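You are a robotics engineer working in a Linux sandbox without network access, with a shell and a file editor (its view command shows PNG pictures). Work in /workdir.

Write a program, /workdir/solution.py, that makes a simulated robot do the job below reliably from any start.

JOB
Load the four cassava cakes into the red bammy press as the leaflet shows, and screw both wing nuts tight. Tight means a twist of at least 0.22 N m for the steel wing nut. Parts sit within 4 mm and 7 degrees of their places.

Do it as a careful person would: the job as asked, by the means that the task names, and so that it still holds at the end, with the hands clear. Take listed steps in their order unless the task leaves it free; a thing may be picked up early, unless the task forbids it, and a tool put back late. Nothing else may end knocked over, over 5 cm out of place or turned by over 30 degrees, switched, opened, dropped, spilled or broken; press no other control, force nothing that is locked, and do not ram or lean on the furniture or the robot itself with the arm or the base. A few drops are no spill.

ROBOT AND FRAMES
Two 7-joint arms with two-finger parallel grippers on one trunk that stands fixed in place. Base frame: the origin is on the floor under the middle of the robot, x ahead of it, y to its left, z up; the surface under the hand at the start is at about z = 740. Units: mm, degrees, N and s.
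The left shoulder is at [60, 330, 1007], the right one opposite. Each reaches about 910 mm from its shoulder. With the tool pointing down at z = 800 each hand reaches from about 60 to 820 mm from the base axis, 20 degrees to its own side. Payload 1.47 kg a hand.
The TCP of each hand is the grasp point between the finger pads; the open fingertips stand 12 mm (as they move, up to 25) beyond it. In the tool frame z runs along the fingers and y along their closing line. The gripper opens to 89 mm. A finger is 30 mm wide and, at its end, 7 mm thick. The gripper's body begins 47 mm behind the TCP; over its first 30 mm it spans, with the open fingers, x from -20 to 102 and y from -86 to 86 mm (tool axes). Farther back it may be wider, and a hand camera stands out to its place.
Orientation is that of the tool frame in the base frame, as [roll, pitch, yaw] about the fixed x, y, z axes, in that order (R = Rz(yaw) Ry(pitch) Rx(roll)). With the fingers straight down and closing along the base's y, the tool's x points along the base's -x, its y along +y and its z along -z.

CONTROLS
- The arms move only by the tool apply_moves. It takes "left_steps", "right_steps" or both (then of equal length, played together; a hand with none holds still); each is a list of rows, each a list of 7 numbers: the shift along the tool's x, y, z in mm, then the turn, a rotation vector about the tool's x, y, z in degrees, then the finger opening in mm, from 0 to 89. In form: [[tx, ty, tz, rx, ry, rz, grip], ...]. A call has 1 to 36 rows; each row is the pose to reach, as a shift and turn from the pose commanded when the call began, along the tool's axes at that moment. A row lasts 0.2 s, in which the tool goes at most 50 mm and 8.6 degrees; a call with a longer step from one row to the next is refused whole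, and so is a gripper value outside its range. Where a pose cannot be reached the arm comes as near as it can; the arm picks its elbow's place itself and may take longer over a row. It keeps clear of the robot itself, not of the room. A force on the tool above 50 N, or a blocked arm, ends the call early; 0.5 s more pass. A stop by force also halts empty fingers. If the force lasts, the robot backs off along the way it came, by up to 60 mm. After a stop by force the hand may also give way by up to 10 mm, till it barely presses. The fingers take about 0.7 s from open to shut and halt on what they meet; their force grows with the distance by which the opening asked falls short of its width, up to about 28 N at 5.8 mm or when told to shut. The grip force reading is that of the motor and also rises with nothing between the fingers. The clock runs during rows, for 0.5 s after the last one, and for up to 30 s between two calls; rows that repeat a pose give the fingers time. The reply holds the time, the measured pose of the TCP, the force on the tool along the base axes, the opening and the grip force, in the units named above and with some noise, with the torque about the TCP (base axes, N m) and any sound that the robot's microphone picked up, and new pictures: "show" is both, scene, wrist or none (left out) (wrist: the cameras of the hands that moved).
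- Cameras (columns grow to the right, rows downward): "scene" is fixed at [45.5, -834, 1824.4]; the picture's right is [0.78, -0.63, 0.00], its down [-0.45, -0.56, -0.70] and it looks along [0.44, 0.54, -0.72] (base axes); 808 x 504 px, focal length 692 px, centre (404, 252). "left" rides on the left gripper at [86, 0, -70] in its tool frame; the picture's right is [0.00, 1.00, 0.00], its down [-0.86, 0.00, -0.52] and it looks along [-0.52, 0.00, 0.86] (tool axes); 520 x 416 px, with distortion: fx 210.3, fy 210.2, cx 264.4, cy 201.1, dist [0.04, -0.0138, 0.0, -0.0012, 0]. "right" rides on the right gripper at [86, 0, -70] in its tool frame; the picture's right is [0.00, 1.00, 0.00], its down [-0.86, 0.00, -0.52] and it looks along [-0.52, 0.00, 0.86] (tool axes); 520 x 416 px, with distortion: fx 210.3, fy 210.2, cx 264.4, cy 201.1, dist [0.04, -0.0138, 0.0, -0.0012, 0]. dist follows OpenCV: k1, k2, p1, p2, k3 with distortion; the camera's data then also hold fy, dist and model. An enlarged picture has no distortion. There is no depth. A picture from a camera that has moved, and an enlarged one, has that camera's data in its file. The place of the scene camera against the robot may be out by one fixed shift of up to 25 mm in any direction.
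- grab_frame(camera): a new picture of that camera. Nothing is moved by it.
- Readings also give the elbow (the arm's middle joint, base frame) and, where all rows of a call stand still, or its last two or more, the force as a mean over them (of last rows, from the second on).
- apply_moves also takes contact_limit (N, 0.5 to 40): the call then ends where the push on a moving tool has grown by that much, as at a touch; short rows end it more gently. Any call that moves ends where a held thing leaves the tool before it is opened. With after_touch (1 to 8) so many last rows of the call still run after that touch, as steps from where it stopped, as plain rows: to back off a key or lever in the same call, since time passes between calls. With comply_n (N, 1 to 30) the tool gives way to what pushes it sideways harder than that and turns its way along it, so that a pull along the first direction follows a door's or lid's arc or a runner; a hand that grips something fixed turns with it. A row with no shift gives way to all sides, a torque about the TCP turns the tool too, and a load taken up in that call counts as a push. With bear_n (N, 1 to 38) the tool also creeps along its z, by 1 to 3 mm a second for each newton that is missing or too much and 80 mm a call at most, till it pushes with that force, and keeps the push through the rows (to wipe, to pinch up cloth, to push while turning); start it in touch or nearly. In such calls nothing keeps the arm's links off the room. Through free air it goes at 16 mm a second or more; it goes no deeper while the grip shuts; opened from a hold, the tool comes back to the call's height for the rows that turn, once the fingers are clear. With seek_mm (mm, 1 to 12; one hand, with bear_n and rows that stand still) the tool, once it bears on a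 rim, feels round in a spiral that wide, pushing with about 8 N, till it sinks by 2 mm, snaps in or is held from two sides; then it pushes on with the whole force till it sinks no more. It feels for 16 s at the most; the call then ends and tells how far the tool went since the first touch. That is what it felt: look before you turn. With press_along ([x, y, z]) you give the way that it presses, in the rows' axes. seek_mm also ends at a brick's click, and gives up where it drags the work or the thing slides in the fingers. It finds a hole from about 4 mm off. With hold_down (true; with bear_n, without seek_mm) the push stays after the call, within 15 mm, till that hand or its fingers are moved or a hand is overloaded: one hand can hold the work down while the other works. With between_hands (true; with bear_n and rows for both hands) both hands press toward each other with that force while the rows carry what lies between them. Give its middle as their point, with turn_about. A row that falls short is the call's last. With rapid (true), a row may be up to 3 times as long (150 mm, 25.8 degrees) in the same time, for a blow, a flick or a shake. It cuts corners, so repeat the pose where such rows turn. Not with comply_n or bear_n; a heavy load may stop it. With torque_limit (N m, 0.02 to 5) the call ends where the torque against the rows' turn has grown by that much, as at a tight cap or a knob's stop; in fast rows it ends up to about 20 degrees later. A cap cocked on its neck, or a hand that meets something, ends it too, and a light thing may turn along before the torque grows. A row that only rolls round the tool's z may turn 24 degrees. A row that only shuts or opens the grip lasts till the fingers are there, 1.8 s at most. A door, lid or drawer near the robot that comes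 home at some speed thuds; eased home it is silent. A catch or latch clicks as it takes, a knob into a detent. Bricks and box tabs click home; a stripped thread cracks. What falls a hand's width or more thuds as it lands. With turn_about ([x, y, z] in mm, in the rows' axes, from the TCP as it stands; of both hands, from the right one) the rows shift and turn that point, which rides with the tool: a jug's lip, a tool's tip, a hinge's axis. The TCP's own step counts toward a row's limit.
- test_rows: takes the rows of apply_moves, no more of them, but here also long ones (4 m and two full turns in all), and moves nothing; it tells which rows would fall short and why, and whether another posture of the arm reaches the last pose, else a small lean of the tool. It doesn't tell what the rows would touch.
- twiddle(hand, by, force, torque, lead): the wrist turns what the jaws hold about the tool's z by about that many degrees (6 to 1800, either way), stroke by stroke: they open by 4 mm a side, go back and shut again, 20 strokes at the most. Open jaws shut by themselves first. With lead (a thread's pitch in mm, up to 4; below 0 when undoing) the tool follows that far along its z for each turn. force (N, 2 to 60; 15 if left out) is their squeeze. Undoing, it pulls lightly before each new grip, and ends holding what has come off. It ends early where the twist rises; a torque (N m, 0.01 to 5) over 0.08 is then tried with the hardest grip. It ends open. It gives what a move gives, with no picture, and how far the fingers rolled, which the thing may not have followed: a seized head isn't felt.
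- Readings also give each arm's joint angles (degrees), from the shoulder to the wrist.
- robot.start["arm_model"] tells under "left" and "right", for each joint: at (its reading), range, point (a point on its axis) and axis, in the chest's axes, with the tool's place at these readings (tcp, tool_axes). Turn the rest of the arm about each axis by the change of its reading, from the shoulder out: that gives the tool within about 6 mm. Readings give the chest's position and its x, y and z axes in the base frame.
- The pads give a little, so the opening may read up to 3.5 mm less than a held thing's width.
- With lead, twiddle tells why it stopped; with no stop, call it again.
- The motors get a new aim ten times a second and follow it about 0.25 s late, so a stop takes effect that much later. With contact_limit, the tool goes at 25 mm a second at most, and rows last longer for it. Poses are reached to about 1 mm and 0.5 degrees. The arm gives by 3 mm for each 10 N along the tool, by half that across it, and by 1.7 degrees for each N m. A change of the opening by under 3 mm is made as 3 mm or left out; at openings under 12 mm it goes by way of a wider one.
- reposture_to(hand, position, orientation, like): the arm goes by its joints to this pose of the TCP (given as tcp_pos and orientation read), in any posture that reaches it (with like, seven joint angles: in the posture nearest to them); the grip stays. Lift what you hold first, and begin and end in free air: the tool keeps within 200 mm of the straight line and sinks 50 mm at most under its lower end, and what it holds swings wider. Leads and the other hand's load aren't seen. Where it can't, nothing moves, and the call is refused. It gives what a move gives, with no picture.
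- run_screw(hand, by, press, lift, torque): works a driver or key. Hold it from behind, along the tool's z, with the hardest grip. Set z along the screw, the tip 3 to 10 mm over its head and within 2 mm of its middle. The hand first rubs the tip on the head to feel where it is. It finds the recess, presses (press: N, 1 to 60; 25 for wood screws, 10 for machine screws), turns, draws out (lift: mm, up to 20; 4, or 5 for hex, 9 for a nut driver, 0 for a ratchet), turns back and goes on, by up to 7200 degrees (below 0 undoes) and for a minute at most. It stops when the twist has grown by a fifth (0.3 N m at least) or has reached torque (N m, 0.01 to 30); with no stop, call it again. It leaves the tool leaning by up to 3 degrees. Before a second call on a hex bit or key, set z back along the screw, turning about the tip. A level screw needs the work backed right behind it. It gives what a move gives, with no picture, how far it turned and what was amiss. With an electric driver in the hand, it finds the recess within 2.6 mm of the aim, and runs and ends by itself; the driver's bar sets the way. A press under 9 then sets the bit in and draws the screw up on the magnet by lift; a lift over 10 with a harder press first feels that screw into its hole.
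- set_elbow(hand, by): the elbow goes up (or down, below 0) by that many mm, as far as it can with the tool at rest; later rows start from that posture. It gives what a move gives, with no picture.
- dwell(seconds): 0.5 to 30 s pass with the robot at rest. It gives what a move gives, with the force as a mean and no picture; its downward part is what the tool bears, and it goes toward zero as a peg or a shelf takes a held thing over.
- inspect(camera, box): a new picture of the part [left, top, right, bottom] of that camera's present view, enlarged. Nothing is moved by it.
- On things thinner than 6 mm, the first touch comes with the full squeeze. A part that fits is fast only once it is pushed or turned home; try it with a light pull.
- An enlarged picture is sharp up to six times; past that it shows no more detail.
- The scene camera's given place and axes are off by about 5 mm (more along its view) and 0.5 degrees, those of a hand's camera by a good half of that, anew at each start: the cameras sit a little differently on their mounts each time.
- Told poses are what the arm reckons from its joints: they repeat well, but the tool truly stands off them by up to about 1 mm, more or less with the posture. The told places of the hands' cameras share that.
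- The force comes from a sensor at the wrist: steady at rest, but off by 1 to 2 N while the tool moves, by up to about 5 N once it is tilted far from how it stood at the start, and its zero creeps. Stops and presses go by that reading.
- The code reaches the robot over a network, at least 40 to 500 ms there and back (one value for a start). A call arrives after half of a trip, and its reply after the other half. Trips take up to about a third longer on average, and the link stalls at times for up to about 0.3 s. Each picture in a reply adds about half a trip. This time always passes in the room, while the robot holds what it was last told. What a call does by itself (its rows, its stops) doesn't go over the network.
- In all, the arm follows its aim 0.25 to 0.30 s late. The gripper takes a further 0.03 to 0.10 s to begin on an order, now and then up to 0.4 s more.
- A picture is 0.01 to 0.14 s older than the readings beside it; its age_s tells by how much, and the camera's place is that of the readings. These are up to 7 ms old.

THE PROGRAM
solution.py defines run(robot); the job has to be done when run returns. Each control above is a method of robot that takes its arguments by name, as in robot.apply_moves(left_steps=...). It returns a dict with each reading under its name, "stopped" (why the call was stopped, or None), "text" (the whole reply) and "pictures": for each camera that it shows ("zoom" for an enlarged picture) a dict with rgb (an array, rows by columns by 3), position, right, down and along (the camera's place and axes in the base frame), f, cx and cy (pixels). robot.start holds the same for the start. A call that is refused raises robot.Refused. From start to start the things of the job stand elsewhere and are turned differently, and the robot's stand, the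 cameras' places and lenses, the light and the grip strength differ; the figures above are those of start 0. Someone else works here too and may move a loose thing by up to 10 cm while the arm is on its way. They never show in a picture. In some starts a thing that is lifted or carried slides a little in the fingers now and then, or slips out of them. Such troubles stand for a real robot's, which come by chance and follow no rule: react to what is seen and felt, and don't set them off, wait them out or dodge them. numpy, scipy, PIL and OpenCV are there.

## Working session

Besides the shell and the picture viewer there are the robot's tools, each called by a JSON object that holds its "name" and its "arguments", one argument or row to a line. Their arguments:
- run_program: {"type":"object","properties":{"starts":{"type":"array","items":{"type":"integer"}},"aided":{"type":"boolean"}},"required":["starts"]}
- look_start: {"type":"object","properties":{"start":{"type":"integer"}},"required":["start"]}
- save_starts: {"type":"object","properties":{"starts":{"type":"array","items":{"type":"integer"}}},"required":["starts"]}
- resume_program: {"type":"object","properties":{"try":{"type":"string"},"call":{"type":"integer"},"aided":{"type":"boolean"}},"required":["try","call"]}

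Start 0 reads:
clock: 0.0
left_tcp_pos: [377.4, 268.3, 1134.6]
left_orientation: [180.0, 0.0, -179.9]
left_force: [0.0, 0.0, 0.0]
left_torque: [0.0, 0.0, 0.0]
left_opening: 88.9
left_gripper_force: 0.0
left_joint angles: [82.0, -46.1, -40.7, 113.6, -28.8, 102.9, -135.8]
left_elbow: [68.0, 517.1, 1239.0]
right_tcp_pos: [389.7, -37.6, 1063.4]
right_orientation: [-180.0, 0.0, -179.9]
right_force: [0.0, 0.0, 0.0]
right_torque: [0.0, 0.0, 0.0]
right_opening: 88.9
right_gripper_force: 0.1
right_joint angles: [36.3, -7.6, 4.9, 109.3, 0.7, 78.3, -139.0]
right_elbow: [67.8, -319.1, 1303.9]
chest position: [-0.1, -0.1, 1007.1]
chest axes: [[1.0, 0.0002, 0.0], [-0.0002, 1.0, 0.0], [0.0, 0.0, 1.0]]
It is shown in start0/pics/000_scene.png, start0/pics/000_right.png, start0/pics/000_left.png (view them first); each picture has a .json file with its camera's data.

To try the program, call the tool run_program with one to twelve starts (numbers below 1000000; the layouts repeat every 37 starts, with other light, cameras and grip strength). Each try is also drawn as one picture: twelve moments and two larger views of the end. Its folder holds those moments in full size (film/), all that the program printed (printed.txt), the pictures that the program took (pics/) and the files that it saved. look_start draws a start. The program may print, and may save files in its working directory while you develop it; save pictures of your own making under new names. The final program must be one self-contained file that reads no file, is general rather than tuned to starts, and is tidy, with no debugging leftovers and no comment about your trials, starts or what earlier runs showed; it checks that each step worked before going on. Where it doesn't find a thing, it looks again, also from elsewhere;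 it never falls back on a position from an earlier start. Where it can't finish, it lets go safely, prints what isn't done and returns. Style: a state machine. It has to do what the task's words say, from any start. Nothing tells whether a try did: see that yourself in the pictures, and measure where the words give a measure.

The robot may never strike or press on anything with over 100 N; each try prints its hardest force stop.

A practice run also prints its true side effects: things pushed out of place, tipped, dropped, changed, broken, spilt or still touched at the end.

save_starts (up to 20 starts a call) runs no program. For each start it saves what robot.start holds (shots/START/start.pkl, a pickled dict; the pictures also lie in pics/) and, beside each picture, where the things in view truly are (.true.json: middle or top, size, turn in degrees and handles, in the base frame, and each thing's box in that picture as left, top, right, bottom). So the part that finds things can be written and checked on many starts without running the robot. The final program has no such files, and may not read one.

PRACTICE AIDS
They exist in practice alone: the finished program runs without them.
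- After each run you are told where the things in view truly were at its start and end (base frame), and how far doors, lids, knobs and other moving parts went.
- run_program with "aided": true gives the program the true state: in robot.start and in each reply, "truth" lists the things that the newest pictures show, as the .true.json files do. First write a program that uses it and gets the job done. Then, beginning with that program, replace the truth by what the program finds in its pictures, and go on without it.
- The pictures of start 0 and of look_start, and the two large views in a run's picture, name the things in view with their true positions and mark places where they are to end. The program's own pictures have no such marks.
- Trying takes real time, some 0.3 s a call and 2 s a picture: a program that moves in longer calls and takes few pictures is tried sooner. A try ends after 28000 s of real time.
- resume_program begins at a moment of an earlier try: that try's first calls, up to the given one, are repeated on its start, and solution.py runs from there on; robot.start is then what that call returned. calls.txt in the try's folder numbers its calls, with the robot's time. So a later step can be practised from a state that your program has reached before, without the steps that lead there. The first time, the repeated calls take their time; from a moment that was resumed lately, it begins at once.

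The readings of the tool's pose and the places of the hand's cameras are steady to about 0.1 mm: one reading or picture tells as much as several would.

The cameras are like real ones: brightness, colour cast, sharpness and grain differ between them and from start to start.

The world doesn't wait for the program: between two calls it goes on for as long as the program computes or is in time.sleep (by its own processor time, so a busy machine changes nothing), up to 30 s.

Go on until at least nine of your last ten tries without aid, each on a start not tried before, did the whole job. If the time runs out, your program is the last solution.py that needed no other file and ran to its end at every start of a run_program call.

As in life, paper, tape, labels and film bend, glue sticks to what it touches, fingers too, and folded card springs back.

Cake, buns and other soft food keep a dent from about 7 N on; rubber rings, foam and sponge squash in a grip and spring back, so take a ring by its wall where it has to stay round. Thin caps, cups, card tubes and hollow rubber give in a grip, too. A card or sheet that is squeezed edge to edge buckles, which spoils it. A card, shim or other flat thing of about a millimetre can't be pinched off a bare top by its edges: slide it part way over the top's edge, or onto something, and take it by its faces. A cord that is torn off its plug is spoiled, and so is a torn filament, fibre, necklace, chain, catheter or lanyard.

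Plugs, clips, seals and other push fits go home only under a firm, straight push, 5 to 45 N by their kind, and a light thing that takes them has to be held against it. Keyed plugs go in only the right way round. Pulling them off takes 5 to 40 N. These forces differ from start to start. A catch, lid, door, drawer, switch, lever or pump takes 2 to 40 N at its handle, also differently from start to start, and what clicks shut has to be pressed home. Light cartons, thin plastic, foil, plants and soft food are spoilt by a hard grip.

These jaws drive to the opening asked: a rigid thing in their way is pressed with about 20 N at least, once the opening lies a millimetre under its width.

```bash
cd /workdir; ls -laR . | head -50; cat start0/pics/*.json; nproc; free -g; python3 -c "import cv2, scipy, numpy; print(cv2.__version__, scipy.__version__, numpy.__version__)"; pip list 2>/dev/null
```

```text
.:
total 16
drwxr-xr-x  4 agent agent 4096 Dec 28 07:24 .
drwxr-xr-x 22 root  root  4096 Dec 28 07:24 ..
drwxr-xr-x  2 agent agent 4096 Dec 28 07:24 pics
drwxr-xr-x  3 agent agent 4096 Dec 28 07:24 start0

./pics:
total 8
drwxr-xr-x 2 agent agent 4096 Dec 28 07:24 .
drwxr-xr-x 4 agent agent 4096 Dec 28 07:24 ..

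./start0:
total 12
drwxr-xr-x 3 agent agent 4096 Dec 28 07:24 .
drwxr-xr-x 4 agent agent 4096 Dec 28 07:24 ..
drwxr-xr-x 2 agent agent 4096 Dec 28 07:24 pics

./start0/pics:
total 1168
drwxr-xr-x 2 agent agent   4096 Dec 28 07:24 .
drwxr-xr-x 3 agent agent   4096 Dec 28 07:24 ..
-rw-r--r-- 1 agent agent    269 Jan  1  1970 000_left.json
-rw-r--r-- 1 agent agent 287382 Jan  1  1970 000_left.png
-rw-r--r-- 1 agent agent    269 Jan  1  1970 000_right.json
-rw-r--r-- 1 agent agent 271416 Jan  1  1970 000_right.png
-rw-r--r-- 1 agent agent    196 Jan  1  1970 000_scene.json
-rw-r--r-- 1 agent agent 607674 Jan  1  1970 000_scene.png
{"position": [290.3, 268.8, 1203.4], "right": [-0.0015, 1.0, -0.0027], "down": [0.8561, 0.0026, 0.5169], "along": [0.5169, -0.0016, -0.8561], "f": 210.3, "cx": 264.4, "cy": 201.1, "fy": 210.2, "dist": [0.04, -0.0138, 0.0, -0.0012, 0], "model": "radial", "age_s": 0.018}{"position": [303.6, -37.3, 1134.2], "right": [-0.0017, 1.0, -0.0025], "down": [0.8559, 0.0027, 0.5172], "along": [0.5172, -0.0012, -0.8559], "f": 210.3, "cx": 264.4, "cy": 201.1, "fy": 210.2, "dist": [0.04, -0.0138, 0.0, -0.0012, 0], "model": "radial", "age_s": 0.038}{"position": [45.5, -834.0, 1824.4], "right": [0.7796, -0.6263, 0.0], "down": [-0.4501, -0.5603, -0.6953], "along": [0.4355, 0.5421, -0.7187], "f": 692.4, "cx": 404.0, "cy": 252.0, "age_s": 0.065}2
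               total        used        free      shared  buff/cache   available
Mem:               3           0           3           0           0           3
Swap:              0           0           0
4.12.0 1.16.1 2.3.5
```

View /workdir/start0/pics/000_scene.png

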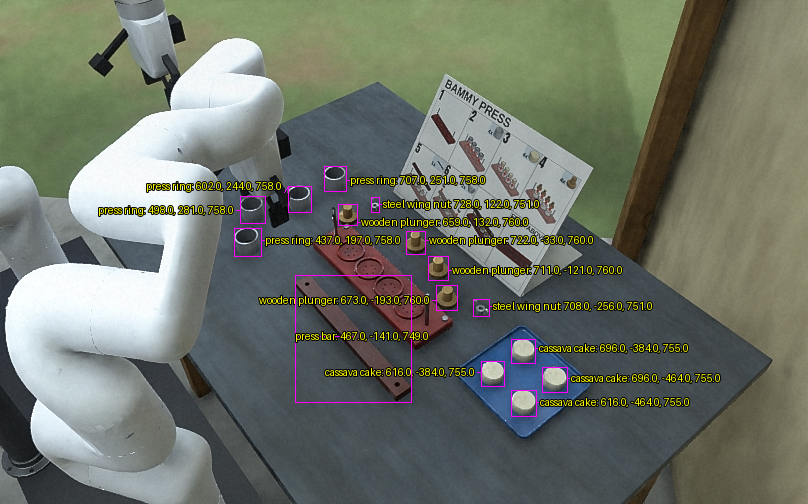

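View /workdir/start0/pics/000_right.png

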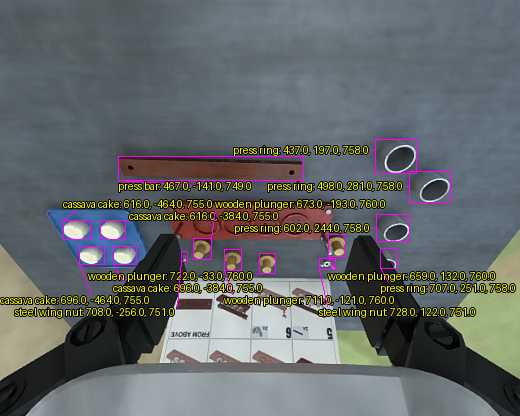

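View /workdir/start0/pics/000_left.png

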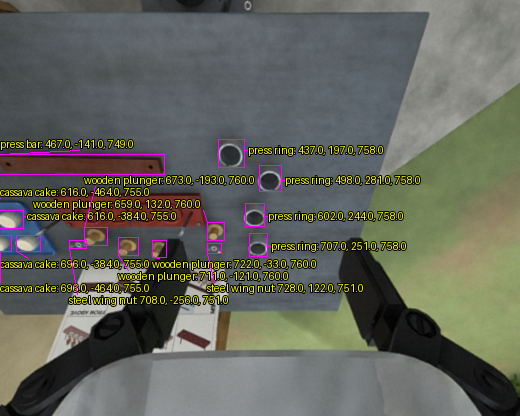

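{"name": "save_starts", "arguments": {
  "starts": [0,1,2,3,4,5,6,7,8,9,10,11,12,13,14,15,16,17,18,19]
}}

```text
shots/0: start.pkl, pics/000_scene.true.json, pics/000_right.true.json, pics/000_left.true.json
shots/1: start.pkl, pics/000_scene.true.json, pics/000_right.true.json, pics/000_left.true.json
shots/2: start.pkl, pics/000_scene.true.json, pics/000_right.true.json, pics/000_left.true.json
shots/3: start.pkl, pics/000_scene.true.json, pics/000_right.true.json, pics/000_left.true.json
shots/4: start.pkl, pics/000_scene.true.json, pics/000_right.true.json, pics/000_left.true.json
shots/5: start.pkl, pics/000_scene.true.json, pics/000_right.true.json, pics/000_left.true.json
shots/6: start.pkl, pics/000_scene.true.json, pics/000_right.true.json, pics/000_left.true.json
shots/7: start.pkl, pics/000_scene.true.json, pics/000_right.true.json, pics/000_left.true.json
shots/8: start.pkl, pics/000_scene.true.json, pics/000_right.true.json, pics/000_left.true.json
shots/9: start.pkl, pics/000_scene.true.json, pics/000_right.true.json, pics/000_left.true.json
shots/10: start.pkl, pics/000_scene.true.json, pics/000_right.true.json, pics/000_left.true.json
shots/11: start.pkl, pics/000_scene.true.json, pics/000_right.true.json, pics/000_left.true.json
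shots/12: start.pkl, pics/000_scene.true.json, pics/000_right.true.json, pics/000_left.true.json
shots/13: start.pkl, pics/000_scene.true.json, pics/000_right.true.json, pics/000_left.true.json
shots/14: start.pkl, pics/000_scene.true.json, pics/000_right.true.json, pics/000_left.true.json
shots/15: start.pkl, pics/000_scene.true.json, pics/000_right.true.json, pics/000_left.true.json
shots/16: start.pkl, pics/000_scene.true.json, pics/000_right.true.json, pics/000_left.true.json
shots/17: start.pkl, pics/000_scene.true.json, pics/000_right.true.json, pics/000_left.true.json
shots/18: start.pkl, pics/000_scene.true.json, pics/000_right.true.json, pics/000_left.true.json
shots/19: start.pkl, pics/000_scene.true.json, pics/000_right.true.json, pics/000_left.true.json
```

```bash
cd /workdir; cat > solution.py <<'EOF'
import numpy as np, pickle
from PIL import Image
def run(robot):
    s = robot.start
    print({k:v for k,v in s.items() if k not in ('pictures',)})
    for box in ([390,60,610,300],[400,70,520,190],[480,120,600,240],[390,140,510,260],[450,180,570,300],[300,190,470,360],[280,260,430,410],[440,280,600,440],[220,150,400,270]):
        r = robot.inspect(camera="scene", box=box)
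        print({k:(v.shape if k=='rgb' else v) for k,v in r['pictures']['zoom'].items()})
    print(r.keys())
    print(r['text'])
EOF
```

```text
(no output)
```

{"name": "run_program", "arguments": {
  "starts": [0],
  "aided": true
}}

```text
start 0: the program ran to its end; ended at 3 s after 9 calls; force stops 0; side effects: none; picture: runs/002_start0/film.png
truly, at the start (base frame, mm): press ring middle [602.0, 244.0, 758.0], turned 135.0 degrees; cassava cake middle [616.0, -384.0, 755.0], turned -90.0 degrees; wooden plunger middle [659.0, 132.0, 760.0], turned -44.0 degrees; press ring middle [437.0, 197.0, 758.0], turned -73.0 degrees; cassava cake middle [616.0, -464.0, 755.0], turned -90.0 degrees; wooden plunger middle [722.0, -33.0, 760.0], turned -78.0 degrees; press ring middle [707.0, 251.0, 758.0], turned 71.0 degrees; cassava cake middle [696.0, -384.0, 755.0], turned -90.0 degrees; wooden plunger middle [711.0, -121.0, 760.0], turned -113.0 degrees; press ring middle [498.0, 281.0, 758.0], turned -44.0 degrees; cassava cake middle [696.0, -464.0, 755.0], turned -90.0 degrees; wooden plunger middle [673.0, -193.0, 760.0], turned -79.0 degrees; press bar middle [467.0, -141.0, 749.0], turned -91.0 degrees; steel wing nut middle [728.0, 122.0, 751.0], turned -105.0 degrees; steel wing nut middle [708.0, -256.0, 751.0], turned -90.0 degrees
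truly, at the end (base frame, mm): press ring middle [602.0, 244.0, 758.0], turned 135.0 degrees; cassava cake middle [616.0, -384.0, 755.0], turned -90.0 degrees; wooden plunger middle [659.0, 132.0, 760.0], turned -44.0 degrees; press ring middle [437.0, 197.0, 758.0], turned -73.0 degrees; cassava cake middle [616.0, -464.0, 755.0], turned -90.0 degrees; wooden plunger middle [722.0, -33.0, 760.0], turned -78.0 degrees; press ring middle [707.0, 251.0, 758.0], turned 71.0 degrees; cassava cake middle [696.0, -384.0, 755.0], turned -90.0 degrees; wooden plunger middle [711.0, -121.0, 760.0], turned -113.0 degrees; press ring middle [498.0, 281.0, 758.0], turned -44.0 degrees; cassava cake middle [696.0, -464.0, 755.0], turned -90.0 degrees; wooden plunger middle [673.0, -193.0, 760.0], turned -79.0 degrees; press bar middle [467.0, -141.0, 749.0], turned -91.0 degrees; steel wing nut middle [728.0, 122.0, 751.0], turned -105.0 degrees; steel wing nut middle [708.0, -256.0, 751.0], turned -90.0 degrees
, -0.0002], [-0.0004, -0.0002, -1.0]]}}}
{'position': array([  45.5, -834. , 1824.4]), 'right': array([ 0.7796, -0.6263,  0.    ]), 'down': array([-0.4501, -0.5603, -0.6953]), 'along': array([ 0.4355,  0.5421, -0.7187]), 'f': 1454.0, 'cx': 202.4, 'cy': 403.2, 'age_s': 0.061, 'rgb': (504, 808, 3)}
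{'position': array([  45.5, -834. , 1824.4]), 'right': array([ 0.7796, -0.6263,  0.    ]), 'down': array([-0.4501, -0.5603, -0.6953]), 'along': array([ 0.4355,  0.5421, -0.7187]), 'f': 2907.9, 'cx': 168.8, 'cy': 764.4, 'age_s': 0.114, 'rgb': (504, 808, 3)}
{'position': array([  45.5, -834. , 1824.4]), 'right': array([ 0.7796, -0.6263,  0.    ]), 'down': array([-0.4501, -0.5603, -0.6953]), 'along': array([ 0.4355,  0.5421, -0.7187]), 'f': 2907.9, 'cx': -167.2, 'cy': 554.4, 'age_s': 0.09, 'rgb': (504, 808, 3)}
{'position': array([  45.5, -834. , 1824.4]), 'right': array([ 0.7796, -0.6263,  0.    ]), 'down': array([-0.4501, -0.5603, -0.6953]), 'along': array([ 0.4355,  0.5421, -0.7187]), 'f': 2907.9, 'cx': 210.8, 'cy': 470.4, 'age_s': 0.123, 'rgb': (504, 808, 3)}
{'position': array([  45.5, -834. , 1824.4]), 'right': array([ 0.7796, -0.6263,  0.    ]), 'down': array([-0.4501, -0.5603, -0.6953]), 'along': array([ 0.4355,  0.5421, -0.7187]), 'f': 2907.9, 'cx': -41.2, 'cy': 302.4, 'age_s': 0.119, 'rgb': (504, 808, 3)}
{'position': array([  45.5, -834. , 1824.4]), 'right': array([ 0.7796, -0.6263,  0.    ]), 'down': array([-0.4501, -0.5603, -0.6953]), 'along': array([ 0.4355,  0.5421, -0.7187]), 'f': 2052.7, 'cx': 460.3, 'cy': 183.8, 'age_s': 0.095, 'rgb': (504, 808, 3)}
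{'position': array([  45.5, -834. , 1824.4]), 'right': array([ 0.7796, -0.6263,  0.    ]), 'down': array([-0.4501, -0.5603, -0.6953]), 'along': array([ 0.4355,  0.5421, -0.7187]), 'f': 2326.3, 'cx': 568.6, 'cy': -26.9, 'age_s': 0.091, 'rgb': (504, 808, 3)}
{'position': array([  45.5, -834. , 1824.4]), 'right': array([ 0.7796, -0.6263,  0.    ]), 'down': array([-0.4501, -0.5603, -0.6953]), 'along': array([ 0.4355,  0.5421, -0.7187]), 'f': 2180.9, 'cx': 38.6, 'cy': -88.2, 'age_s': 0.076, 'rgb': (504, 808, 3)}
{'position': array([  45.5, -834. , 1824.4]), 'right': array([ 0.7796, -0.6263,  0.    ]), 'down': array([-0.4501, -0.5603, -0.6953]), 'along': array([ 0.4355,  0.5421, -0.7187]), 'f': 2907.9, 'cx': 798.8, 'cy': 428.4, 'age_s': 0.062, 'rgb': (504, 808, 3)}
dict_keys(['stopped', 'text', '4.20 times; it has an f, cx and cy of its own', 'truth', 'pictures'])
4.20 times; it has an f, cx and cy of its own
```

```bash
cd /workdir; ls -R runs | head -60; cat runs/002_start0/printed.txt | head -c 9000; echo; cat shots/0/pics/000_scene.true.json
```

```text
runs:
002_start0

runs/002_start0:
calls.txt
film
film.png
pics
printed.txt
solution.py

runs/002_start0/film:
00_0s.png
01_0s.png
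02_0s.png
03_0s.png
04_0s.png
05_0s.png
06_3s.png
07_3s.png
08_3s.png
09_3s.png
10_3s.png
11_3s.png

runs/002_start0/pics:
000_left.json
000_left.png
000_right.json
000_right.png
000_scene.json
000_scene.png
001_zoom.json
001_zoom.png
002_zoom.json
002_zoom.png
003_zoom.json
003_zoom.png
004_zoom.json
004_zoom.png
005_zoom.json
005_zoom.png
006_zoom.json
006_zoom.png
007_zoom.json
007_zoom.png
008_zoom.json
008_zoom.png
009_zoom.json
009_zoom.png
{'stopped': None, 'text': 'clock: 0.0\nleft_tcp_pos: [377.4, 268.3, 1134.6]\nleft_orientation: [180.0, 0.0, -179.9]\nleft_force: [0.0, 0.0, 0.0]\nleft_torque: [0.0, 0.0, 0.0]\nleft_opening: 88.9\nleft_gripper_force: 0.0\nleft_joint angles: [82.0, -46.1, -40.7, 113.6, -28.8, 102.9, -135.8]\nleft_elbow: [68.0, 517.1, 1239.0]\nright_tcp_pos: [389.7, -37.6, 1063.4]\nright_orientation: [-180.0, 0.0, -179.9]\nright_force: [0.0, 0.0, 0.0]\nright_torque: [0.0, 0.0, 0.0]\nright_opening: 88.9\nright_gripper_force: 0.1\nright_joint angles: [36.3, -7.6, 4.9, 109.3, 0.7, 78.3, -139.0]\nright_elbow: [67.8, -319.1, 1303.9]\nchest position: [-0.1, -0.1, 1007.1]\nchest axes: [[1.0, 0.0002, 0.0], [-0.0002, 1.0, 0.0], [0.0, 0.0, 1.0]]', 'clock': 0.0, 'left_tcp_pos': [377.4, 268.3, 1134.6], 'left_orientation': [180.0, 0.0, -179.9], 'left_force': [0.0, 0.0, 0.0], 'left_torque': [0.0, 0.0, 0.0], 'left_opening': 88.9, 'left_gripper_force': 0.0, 'left_joint angles': [82.0, -46.1, -40.7, 113.6, -28.8, 102.9, -135.8], 'left_elbow': [68.0, 517.1, 1239.0], 'right_tcp_pos': [389.7, -37.6, 1063.4], 'right_orientation': [-180.0, 0.0, -179.9], 'right_force': [0.0, 0.0, 0.0], 'right_torque': [0.0, 0.0, 0.0], 'right_opening': 88.9, 'right_gripper_force': 0.1, 'right_joint angles': [36.3, -7.6, 4.9, 109.3, 0.7, 78.3, -139.0], 'right_elbow': [67.8, -319.1, 1303.9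], 'chest position': [-0.1, -0.1, 1007.1], 'chest axes': [[1.0, 0.0002, 0.0], [-0.0002, 1.0, 0.0], [0.0, 0.0, 1.0]], 'truth': [{'name': 'press ring', 'centre': [602.0, 244.0, 758.0], 'size': [51.0, 51.0, 36.0], 'yaw': 135.0, 'tilt': 0, 'foot_top_z': [740.0, 776.0]}, {'name': 'cassava cake', 'centre': [616.0, -384.0, 755.0], 'size': [42.0, 42.0, 22.0], 'yaw': -90.0, 'tilt': 0, 'foot_top_z': [744.0, 766.0]}, {'name': 'wooden plunger', 'centre': [659.0, 132.0, 760.0], 'size': [43.0, 43.0, 40.0], 'yaw': -44.0, 'tilt': 0, 'foot_top_z': [740.0, 780.0]}, {'name': 'press ring', 'centre': [437.0, 197.0, 758.0], 'size': [51.0, 51.0, 36.0], 'yaw': -73.0, 'tilt': 0, 'foot_top_z': [740.0, 776.0]}, {'name': 'cassava cake', 'centre': [616.0, -464.0, 755.0], 'size': [42.0, 42.0, 22.0], 'yaw': -90.0, 'tilt': 0, 'foot_top_z': [744.0, 766.0]}, {'name': 'wooden plunger', 'centre': [722.0, -33.0, 760.0], 'size': [43.0, 43.0, 40.0], 'yaw': -78.0, 'tilt': 0, 'foot_top_z': [740.0, 780.0]}, {'name': 'press ring', 'centre': [707.0, 251.0, 758.0], 'size': [51.0, 51.0, 36.0], 'yaw': 71.0, 'tilt': 0, 'foot_top_z': [740.0, 776.0]}, {'name': 'cassava cake', 'centre': [696.0, -384.0, 755.0], 'size': [42.0, 42.0, 22.0], 'yaw': -90.0, 'tilt': 0, 'foot_top_z': [744.0, 766.0]}, {'name': 'wooden plunger', 'centre': [711.0, -121.0, 760.0], 'size': [43.0, 43.0, 40.0], 'yaw': -113.0, 'tilt': 0, 'foot_top_z': [740.0, 780.0]}, {'name': 'press ring', 'centre': [498.0, 281.0, 758.0], 'size': [51.0, 51.0, 36.0], 'yaw': -44.0, 'tilt': 0, 'foot_top_z': [740.0, 776.0]}, {'name': 'cassava cake', 'centre': [696.0, -464.0, 755.0], 'size': [42.0, 42.0, 22.0], 'yaw': -90.0, 'tilt': 0, 'foot_top_z': [744.0, 766.0]}, {'name': 'wooden plunger', 'centre': [673.0, -193.0, 760.0], 'size': [43.0, 43.0, 40.0], 'yaw': -79.0, 'tilt':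 0, 'foot_top_z': [740.0, 780.0]}, {'name': 'press bar', 'centre': [467.0, -141.0, 749.0], 'size': [344.0, 34.0, 18.0], 'yaw': -91.0, 'tilt': 0, 'foot_top_z': [740.0, 758.0]}, {'name': 'steel wing nut', 'centre': [728.0, 122.0, 751.0], 'size': [40.0, 18.0, 23.0], 'yaw': -105.0, 'tilt': 0, 'foot_top_z': [740.0, 763.0]}, {'name': 'steel wing nut', 'centre': [708.0, -256.0, 751.0], 'size': [40.0, 18.0, 23.0], 'yaw': -90.0, 'tilt': 0, 'foot_top_z': [740.0, 763.0]}], 'arm_model': {'left': {'at': [81.99, -46.14, -40.71, 113.59, -28.8, 102.91, -135.77], 'range': [[-175.0, 175.0], [-116.0, 118.0], [-175.0, 175.0], [-3.0, 181.0], [-175.0, 175.0], [-95.0, 178.0], [-175.0, 175.0]], 'point': [[60.0, 330.0, 0.0], [60.0, 330.0, 0.0], [30.6, 539.2, 203.0], [68.3, 516.7, 231.7], [323.0, 321.5, 374.5], [323.0, 321.5, 374.5], [377.4, 268.4, 277.5]], 'axis': [[0.0, 0.0, -1.0], [0.9902, 0.1393, 0.0], [0.1004, -0.714, -0.6929], [0.6876, 0.5532, -0.4703], [-0.6992, 0.6791, -0.2235], [0.6969, 0.7172, -0.0008], [0.0005, 0.0007, 1.0]], 'slides': [False, False, False, False, False, False, False], 'tcp': [377.3, 268.3, 127.7], 'tool_axes': [[-1.0, -0.001, 0.0005], [-0.001, 1.0, -0.0007], [-0.0005, -0.0007, -1.0]]}, 'right': {'at': [36.31, -7.57, 4.89, 109.32, 0.66, 78.25, -139.04], 'range': [[-175.0, 175.0], [-116.0, 118.0], [-175.0, 175.0], [-3.0, 181.0], [-175.0, 175.0], [-95.0, 178.0], [-175.0, 175.0]], 'point': [[60.0, -330.0, 0.0], [60.0, -330.0, 0.0], [28.9, -352.9, 290.4], [68.0, -318.5, 297.3], [332.3, -87.4, 303.3], [332.3, -87.4, 303.3], [389.6, -37.6, 206.3]], 'axis': [[0.0, 0.0, 1.0], [-0.5921, 0.8058, 0.0], [-0.1062, -0.078, 0.9913], [-0.6581, 0.7529, -0.0112], [0.7386, 0.6426, -0.204], [-0.6563, 0.7545, 0.0001], [-0.0004, -0.0002, -1.0]], 'slides': [False, False, False, False, False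, False, False], 'tcp': [389.6, -37.6, 56.5], 'tool_axes': [[-1.0, -0.0011, 0.0004], [-0.0011, 1.0, -0.0002], [-0.0004, -0.0002, -1.0]]}}}
{'position': array([  45.5, -834. , 1824.4]), 'right': array([ 0.7796, -0.6263,  0.    ]), 'down': array([-0.4501, -0.5603, -0.6953]), 'along': array([ 0.4355,  0.5421, -0.7187]), 'f': 1454.0, 'cx': 202.4, 'cy': 403.2, 'age_s': 0.061, 'rgb': (504, 808, 3)}
{'position': array([  45.5, -834. , 1824.4]), 'right': array([ 0.7796, -0.6263,  0.    ]), 'down': array([-0.4501, -0.5603, -0.6953]), 'along': array([ 0.4355,  0.5421, -0.7187]), 'f': 2907.9, 'cx': 168.8, 'cy': 764.4, 'age_s': 0.114, 'rgb': (504, 808, 3)}
{'position': array([  45.5, -834. , 1824.4]), 'right': array([ 0.7796, -0.6263,  0.    ]), 'down': array([-0.4501, -0.5603, -0.6953]), 'along': array([ 0.4355,  0.5421, -0.7187]), 'f': 2907.9, 'cx': -167.2, 'cy': 554.4, 'age_s': 0.09, 'rgb': (504, 808, 3)}
{'position': array([  45.5, -834. , 1824.4]), 'right': array([ 0.7796, -0.6263,  0.    ]), 'down': array([-0.4501, -0.5603, -0.6953]), 'along': array([ 0.4355,  0.5421, -0.7187]), 'f': 2907.9, 'cx': 210.8, 'cy': 470.4, 'age_s': 0.123, 'rgb': (504, 808, 3)}
{'position': array([  45.5, -834. , 1824.4]), 'right': array([ 0.7796, -0.6263,  0.    ]), 'down': array([-0.4501, -0.5603, -0.6953]), 'along': array([ 0.4355,  0.5421, -0.7187]), 'f': 2907.9, 'cx': -41.2, 'cy': 302.4, 'age_s': 0.119, 'rgb': (504, 808, 3)}
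{'position': array([  45.5, -834. , 1824.4]), 'right': array([ 0.7796, -0.6263,  0.    ]), 'down': array([-0.4501, -0.5603, -0.6953]), 'along': array([ 0.4355,  0.5421, -0.7187]), 'f': 2052.7, 'cx': 460.3, 'cy': 183.8, 'age_s': 0.095, 'rgb': (504, 808, 3)}
{'position': array([  45.5, -834. , 1824.4]), 'right': array([ 0.7796, -0.6263,  0.    ]), 'down': array([-0.4501, -0.5603, -0.6953]), 'along': array([ 0.4355,  0.5421, -0.7187]), 'f': 2326.3, 'cx': 568.6, 'cy': -26.9, 'age_s': 0.091, 'rgb': (504, 808, 3)}
{'position': array([  45.5, -834. , 1824.4]), 'right': array([ 0.7796, -0.6263,  0.    ]), 'down': array([-0.4501, -0.5603, -0.6953]), 'along': array([ 0.4355,  0.5421, -0.7187]), 'f': 2180.9, 'cx': 38.6, 'cy': -88.2, 'age_s': 0.076, 'rgb': (504, 808, 3)}
{'position': array([  45.5, -834. , 1824.4]), 'right': array([ 0.7796, -0.6263,  0.    ]), 'down': array([-0.4501, -0.5603, -0.6953]), 'along': array([ 0.4355,  0.5421, -0.7187]), 'f': 2907.9, 'cx': 798.8, 'cy': 428.4, 'age_s': 0.062, 'rgb': (504, 808, 3)}
dict_keys(['stopped', 'text', '4.20 times; it has an f, cx and cy of its own', 'truth', 'pictures'])
4.20 times; it has an f, cx and cy of its own

{"time_s": 0.0, "things": [{"name": "press ring", "centre": [602.0, 244.0, 758.0], "size": [51.0, 51.0, 36.0], "yaw": 135.0, "tilt": 0, "foot_top_z": [740.0, 776.0], "box": [288, 186, 311, 212]}, {"name": "cassava cake", "centre": [616.0, -384.0, 755.0], "size": [42.0, 42.0, 22.0], "yaw": -90.0, "tilt": 0, "foot_top_z": [744.0, 766.0], "box": [481, 361, 504, 386]}, {"name": "wooden plunger", "centre": [659.0, 132.0, 760.0], "size": [43.0, 43.0, 40.0], "yaw": -44.0, "tilt": 0, "foot_top_z": [740.0, 780.0], "box": [338, 204, 357, 225]}, {"name": "press ring", "centre": [437.0, 197.0, 758.0], "size": [51.0, 51.0, 36.0], "yaw":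 -73.0, "tilt": 0, "foot_top_z": [740.0, 776.0], "box": [234, 228, 261, 256]}, {"name": "cassava cake", "centre": [616.0, -464.0, 755.0], "size": [42.0, 42.0, 22.0], "yaw": -90.0, "tilt": 0, "foot_top_z": [744.0, 766.0], "box": [511, 390, 536, 416]}, {"name": "wooden plunger", "centre": [722.0, -33.0, 760.0], "size": [43.0, 43.0, 40.0], "yaw": -78.0, "tilt": 0, "foot_top_z": [740.0, 780.0], "box": [406, 231, 425, 254]}, {"name": "press ring", "centre": [707.0, 251.0, 758.0], "size": [51.0, 51.0, 36.0], "yaw": 71.0, "tilt": 0, "foot_top_z": [740.0, 776.0], "box": [324, 166, 346, 191]}, {"name": "cassava cake", "centre": [696.0, -384.0, 755.0], "size": [42.0, 42.0, 22.0], "yaw": -90.0, "tilt": 0, "foot_top_z": [744.0, 766.0], "box": [511, 339, 535, 363]}, {"name": "wooden plunger", "centre": [711.0, -121.0, 760.0], "size": [43.0, 43.0, 40.0], "yaw": -113.0, "tilt": 0, "foot_top_z": [740.0, 780.0], "box": [428, 256, 448, 280]}, {"name": "press ring", "centre": [498.0, 281.0, 758.0], "size": [51.0, 51.0, 36.0], "yaw": -44.0, "tilt": 0, "foot_top_z": [740.0, 776.0], "box": [240, 196, 265, 223]}, {"name": "cassava cake", "centre": [696.0, -464.0, 755.0], "size": [42.0, 42.0, 22.0], "yaw": -90.0, "tilt": 0, "foot_top_z": [744.0, 766.0], "box": [542, 367, 567, 392]}, {"name": "wooden plunger", "centre": [673.0, -193.0, 760.0], "size": [43.0, 43.0, 40.0], "yaw": -79.0, "tilt": 0, "foot_top_z": [740.0, 780.0], "box": [436, 285, 457, 310]}, {"name": "press bar", "centre": [467.0, -141.0, 749.0], "size": [344.0, 34.0, 18.0], "yaw": -91.0, "tilt": 0, "foot_top_z": [740.0, 758.0], "box": [295, 275, 411, 402]}, {"name": "steel wing nut", "centre": [728.0, 122.0, 751.0], "size": [40.0, 18.0, 23.0], "yaw": -105.0, "tilt": 0, "foot_top_z": [740.0, 763.0], "box": [371, 197, 379, 212]}, {"name":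 "steel wing nut", "centre": [708.0, -256.0, 751.0], "size": [40.0, 18.0, 23.0], "yaw": -90.0, "tilt": 0, "foot_top_z": [740.0, 763.0], "box": [473, 299, 489, 316]}]}
```

View /workdir/runs/002_start0/pics/001_zoom.png

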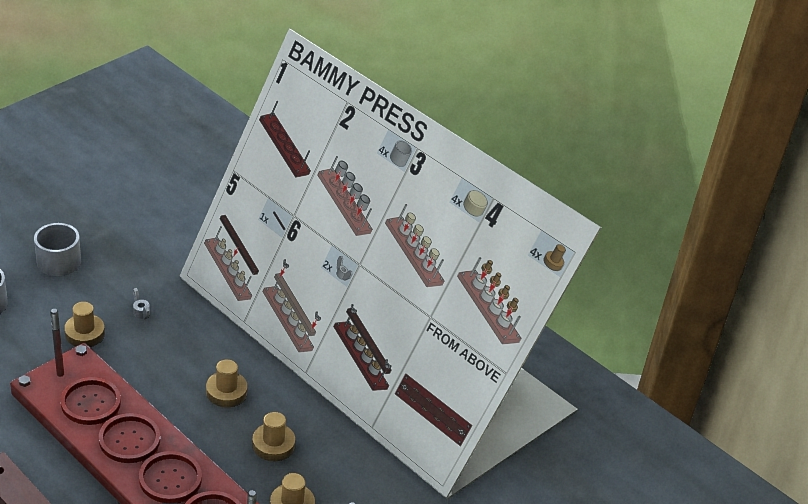

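View /workdir/runs/002_start0/pics/004_zoom.png

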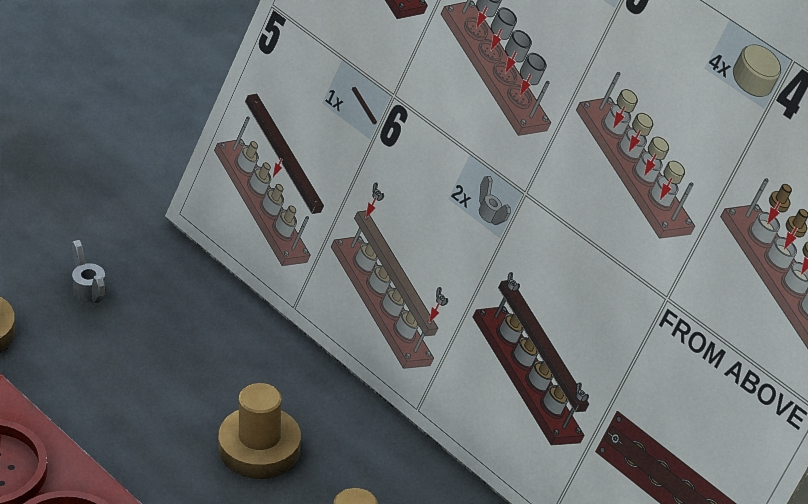

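View /workdir/runs/002_start0/pics/005_zoom.png

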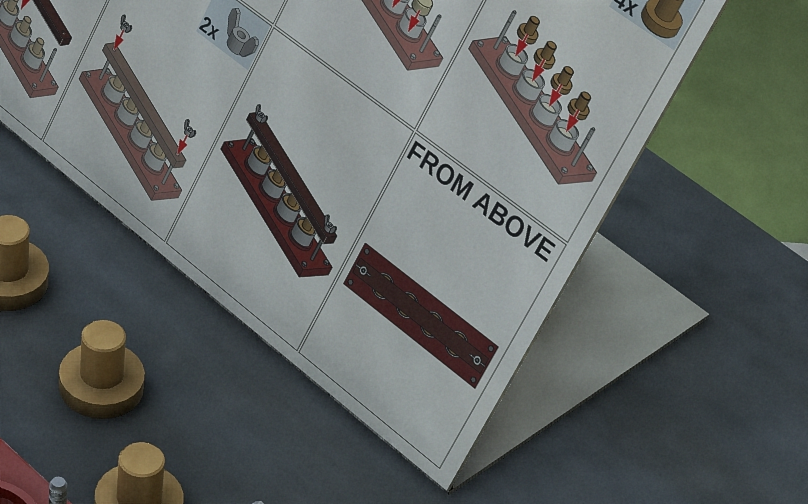

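View /workdir/runs/002_start0/pics/006_zoom.png

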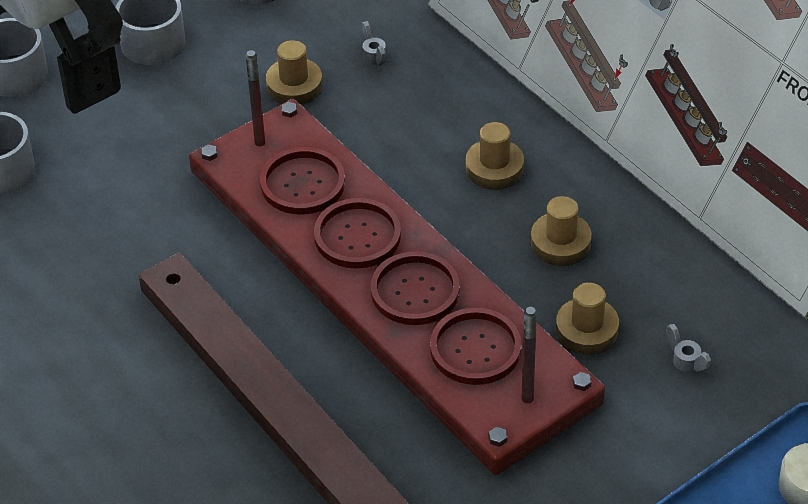

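View /workdir/runs/002_start0/film.png

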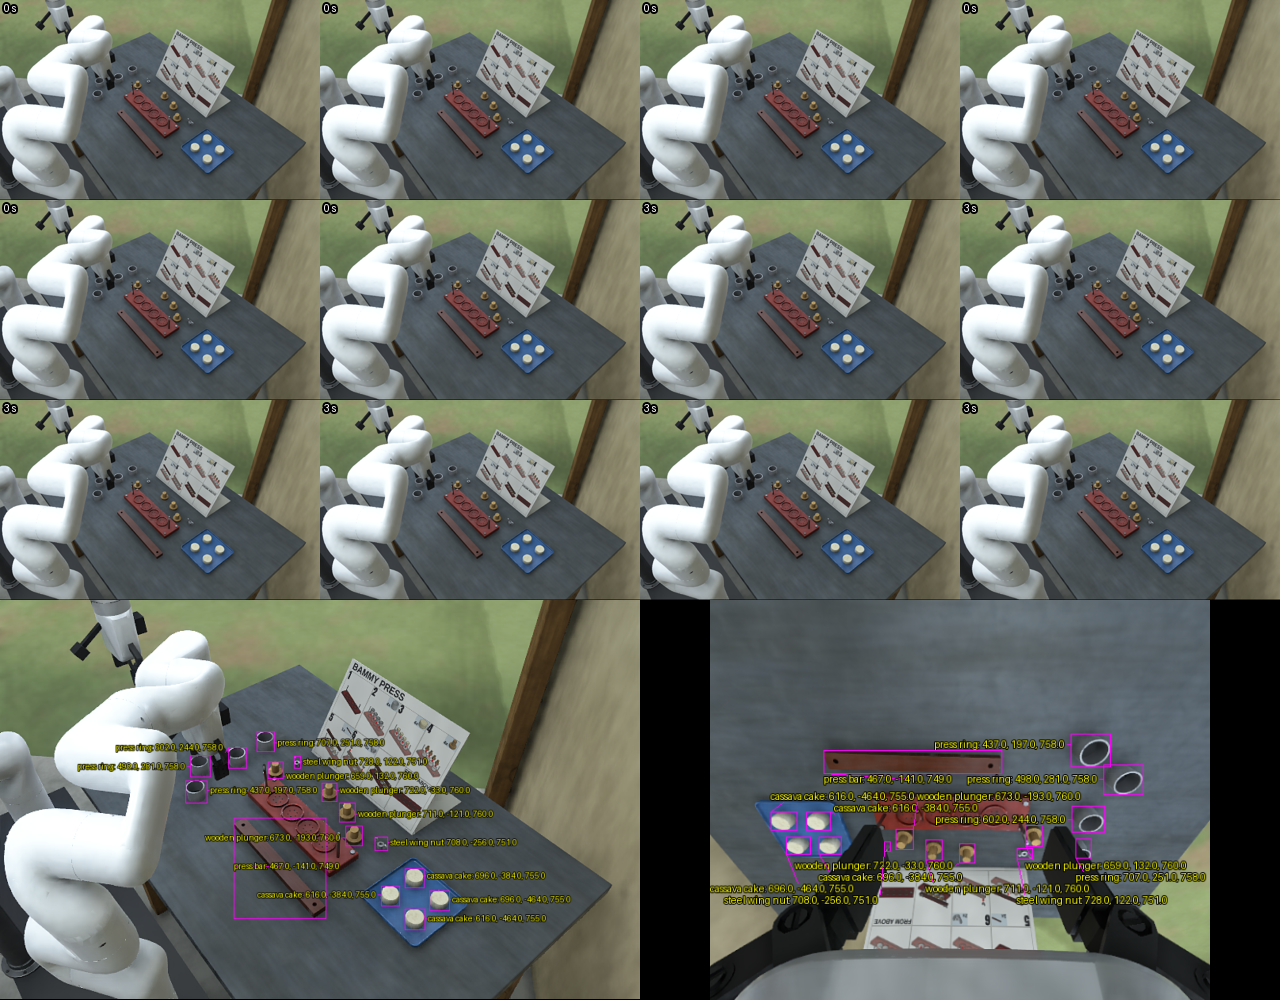

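```bash
cd /workdir; mkdir -p view; cat > tmp_a.py <<'EOF'
import pickle, numpy as np, json
from PIL import Image
ims=[]
for s in range(20):
    d=pickle.load(open(f'shots/{s}/start.pkl','rb'))
    ims.append(d['pictures']['scene']['rgb'])
    p=d['pictures']['scene']
    print(s,d['left_tcp_pos'],d['right_tcp_pos'],d['left_orientation'],d['right_orientation'],p['position'],p['along'],p['f'],d['chest position'], d['pictures']['left']['f'], d['pictures']['left']['rgb'].shape)
for k in range(4):
    sel=ims[k*6:k*6+6]
    while len(sel)<6: sel.append(np.zeros_like(ims[0]))
    Image.fromarray(np.vstack([np.hstack(sel[0:2]),np.hstack(sel[2:4]),np.hstack(sel[4:6])])).save(f'view/sc{k}.png')
print(d['pictures']['left'].keys())
EOF
python3 tmp_a.py
```

```text
0 [377.4, 268.3, 1134.6] [389.7, -37.6, 1063.4] [180.0, 0.0, -179.9] [-180.0, 0.0, -179.9] [  45.5 -834.  1824.4] [ 0.4355  0.5421 -0.7187] 692.4 [-0.1, -0.1, 1007.1] 210.3 (416, 520, 3)
1 [421.4, 191.6, 1122.6] [431.4, -167.2, 1050.2] [-180.0, 0.0, 180.0] [-180.0, 0.0, -180.0] [ 111.4 -342.2 2168.3] [ 0.321   0.1948 -0.9268] 692.4 [0.1, -0.0, 1007.0] 210.3 (416, 520, 3)
2 [421.7, 191.0, 1049.0] [382.1, -85.5, 1100.3] [180.0, 0.0, 180.0] [180.0, -0.1, 179.9] [  64.  -760.7 1453.2] [ 0.5116  0.594  -0.6209] 639.6 [0.0, -0.2, 1007.1] 210.3 (416, 520, 3)
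3 [369.3, 278.8, 1093.9] [390.7, -30.5, 1086.5] [180.0, 0.0, 180.0] [180.0, 0.0, 180.0] [ 319.    95.8 1872.9] [ 0.1744 -0.1041 -0.9792] 509.9 [-0.1, 0.0, 1006.8] 210.3 (416, 520, 3)
4 [424.5, 184.7, 1061.9] [364.7, -142.4, 1122.7] [179.9, -0.1, -179.9] [-180.0, 0.0, 179.9] [ 352.7  -86.4 1824.1] [ 0.2286 -0.0416 -0.9726] 670.0 [0.0, 0.2, 1007.0] 210.3 (416, 520, 3)
5 [336.3, 200.8, 1130.0] [473.0, -127.8, 1037.6] [-180.0, 0.0, 180.0] [180.0, 0.0, 180.0] [ 363.2   97.8 1881.8] [ 0.2386 -0.1506 -0.9594] 636.0 [0.0, 0.0, 1007.0] 210.3 (416, 520, 3)
6 [353.3, 168.2, 1119.5] [412.0, -211.2, 1027.4] [-179.8, -0.2, -179.7] [-180.0, 0.0, -180.0] [ 153.6  198.6 2163.2] [ 0.27   -0.1948 -0.9429] 692.4 [-0.0, -0.1, 1007.0] 210.3 (416, 520, 3)
7 [443.2, 133.2, 1058.9] [393.7, -243.4, 1053.4] [180.0, 0.0, 180.0] [-180.0, 0.0, -180.0] [  37.8 -349.1 2093. ] [ 0.3566  0.0917 -0.9298] 692.4 [-0.0, 0.0, 1007.0] 210.3 (416, 520, 3)
8 [416.3, 201.9, 1054.8] [434.2, -158.4, 1036.6] [-179.9, 0.1, -180.0] [180.0, 0.0, -179.9] [ 411.8 -135.4 1872.7] [ 0.1864  0.0963 -0.9777] 692.4 [0.0, 0.1, 1006.9] 210.3 (416, 520, 3)
9 [399.5, 234.8, 1085.8] [386.4, -60.8, 1076.6] [179.9, 0.0, -179.9] [-180.0, 0.0, -179.8] [ 334.9  204.  1853.8] [ 0.2746 -0.214  -0.9374] 692.4 [0.2, 0.1, 1006.9] 210.3 (416, 520, 3)
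10 [360.9, 151.8, 1130.7] [350.0, -606.4, 1039.0] [180.0, 0.0, -180.0] [-180.0, 0.0, 180.0] [ 376.2 -159.  1844. ] [ 0.197  -0.0048 -0.9804] 646.1 [-0.1, -0.2, 1007.0] 210.3 (416, 520, 3)
11 [425.3, 182.6, 1041.7] [423.7, -186.2, 1053.4] [-180.0, 0.0, 180.0] [-180.0, 0.0, 180.0] [ 284.8 -237.  1868.2] [ 0.1683  0.1982 -0.9656] 674.3 [0.1, -0.1, 1007.1] 210.3 (416, 520, 3)
12 [347.5, 181.3, 1103.7] [369.8, -128.1, 1124.6] [-179.9, 0.0, 179.9] [179.9, 0.1, -179.9] [ 276.7  -35.9 1890.1] [ 0.1881 -0.0898 -0.978 ] 531.9 [0.0, -0.2, 1006.9] 210.3 (416, 520, 3)
13 [388.3, 251.5, 1121.0] [375.6, -111.4, 1079.2] [-179.9, 0.0, 180.0] [180.0, 0.1, 180.0] [ 345.1 -764.6 1545.5] [ 0.2727  0.6317 -0.7257] 517.2 [0.0, 0.1, 1006.9] 210.3 (416, 520, 3)
14 [412.0, 210.5, 1093.6] [372.0, -123.7, 1113.7] [-180.0, 0.0, -180.0] [-180.0, 0.0, 179.9] [  140.7 -1170.3  1658.5] [ 0.2597  0.7368 -0.6242] 692.4 [-0.1, 0.1, 1007.2] 210.3 (416, 520, 3)
15 [480.1, 96.7, 1134.8] [337.4, -199.1, 1134.8] [-180.0, 0.0, 180.0] [180.0, 0.0, -180.0] [ 212.4 -725.4 1693.2] [ 0.3847  0.4468 -0.8077] 532.1 [0.1, -0.0, 1007.0] 210.3 (416, 520, 3)
16 [404.9, 224.0, 1096.9] [380.6, -92.6, 1129.1] [-180.0, 0.0, 180.0] [180.0, 0.0, 180.0] [ 388.8 -338.  1813.9] [ 0.1907  0.2551 -0.9479] 488.4 [-0.1, -0.2, 1007.1] 210.3 (416, 520, 3)
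17 [415.7, 203.6, 1124.3] [369.5, -130.1, 1109.6] [179.9, 0.0, -180.0] [180.0, 0.0, -180.0] [ 155.6 -214.9 2153.2] [ 0.294  0.085 -0.952] 692.4 [-0.1, 0.1, 1006.8] 210.3 (416, 520, 3)
18 [379.2, 99.5, 1064.4] [398.3, -235.2, 1095.1] [-179.9, 0.1, -180.0] [-179.9, 0.1, 180.0] [ 273.5 -317.2 1850.3] [ 0.2466  0.2218 -0.9434] 589.4 [-0.0, -0.1, 1007.1] 210.3 (416, 520, 3)
19 [341.4, 191.6, 1121.1] [365.3, -141.1, 1120.6] [-179.9, 0.0, -179.9] [-180.0, 0.0, -180.0] [ 341.5 -271.6 1820.3] [ 0.1733  0.2557 -0.9511] 587.6 [-0.0, 0.1, 1007.2] 210.3 (416, 520, 3)
dict_keys(['position', 'right', 'down', 'along', 'f', 'cx', 'cy', 'fy', 'dist', 'model', 'age_s', 'rgb'])
```

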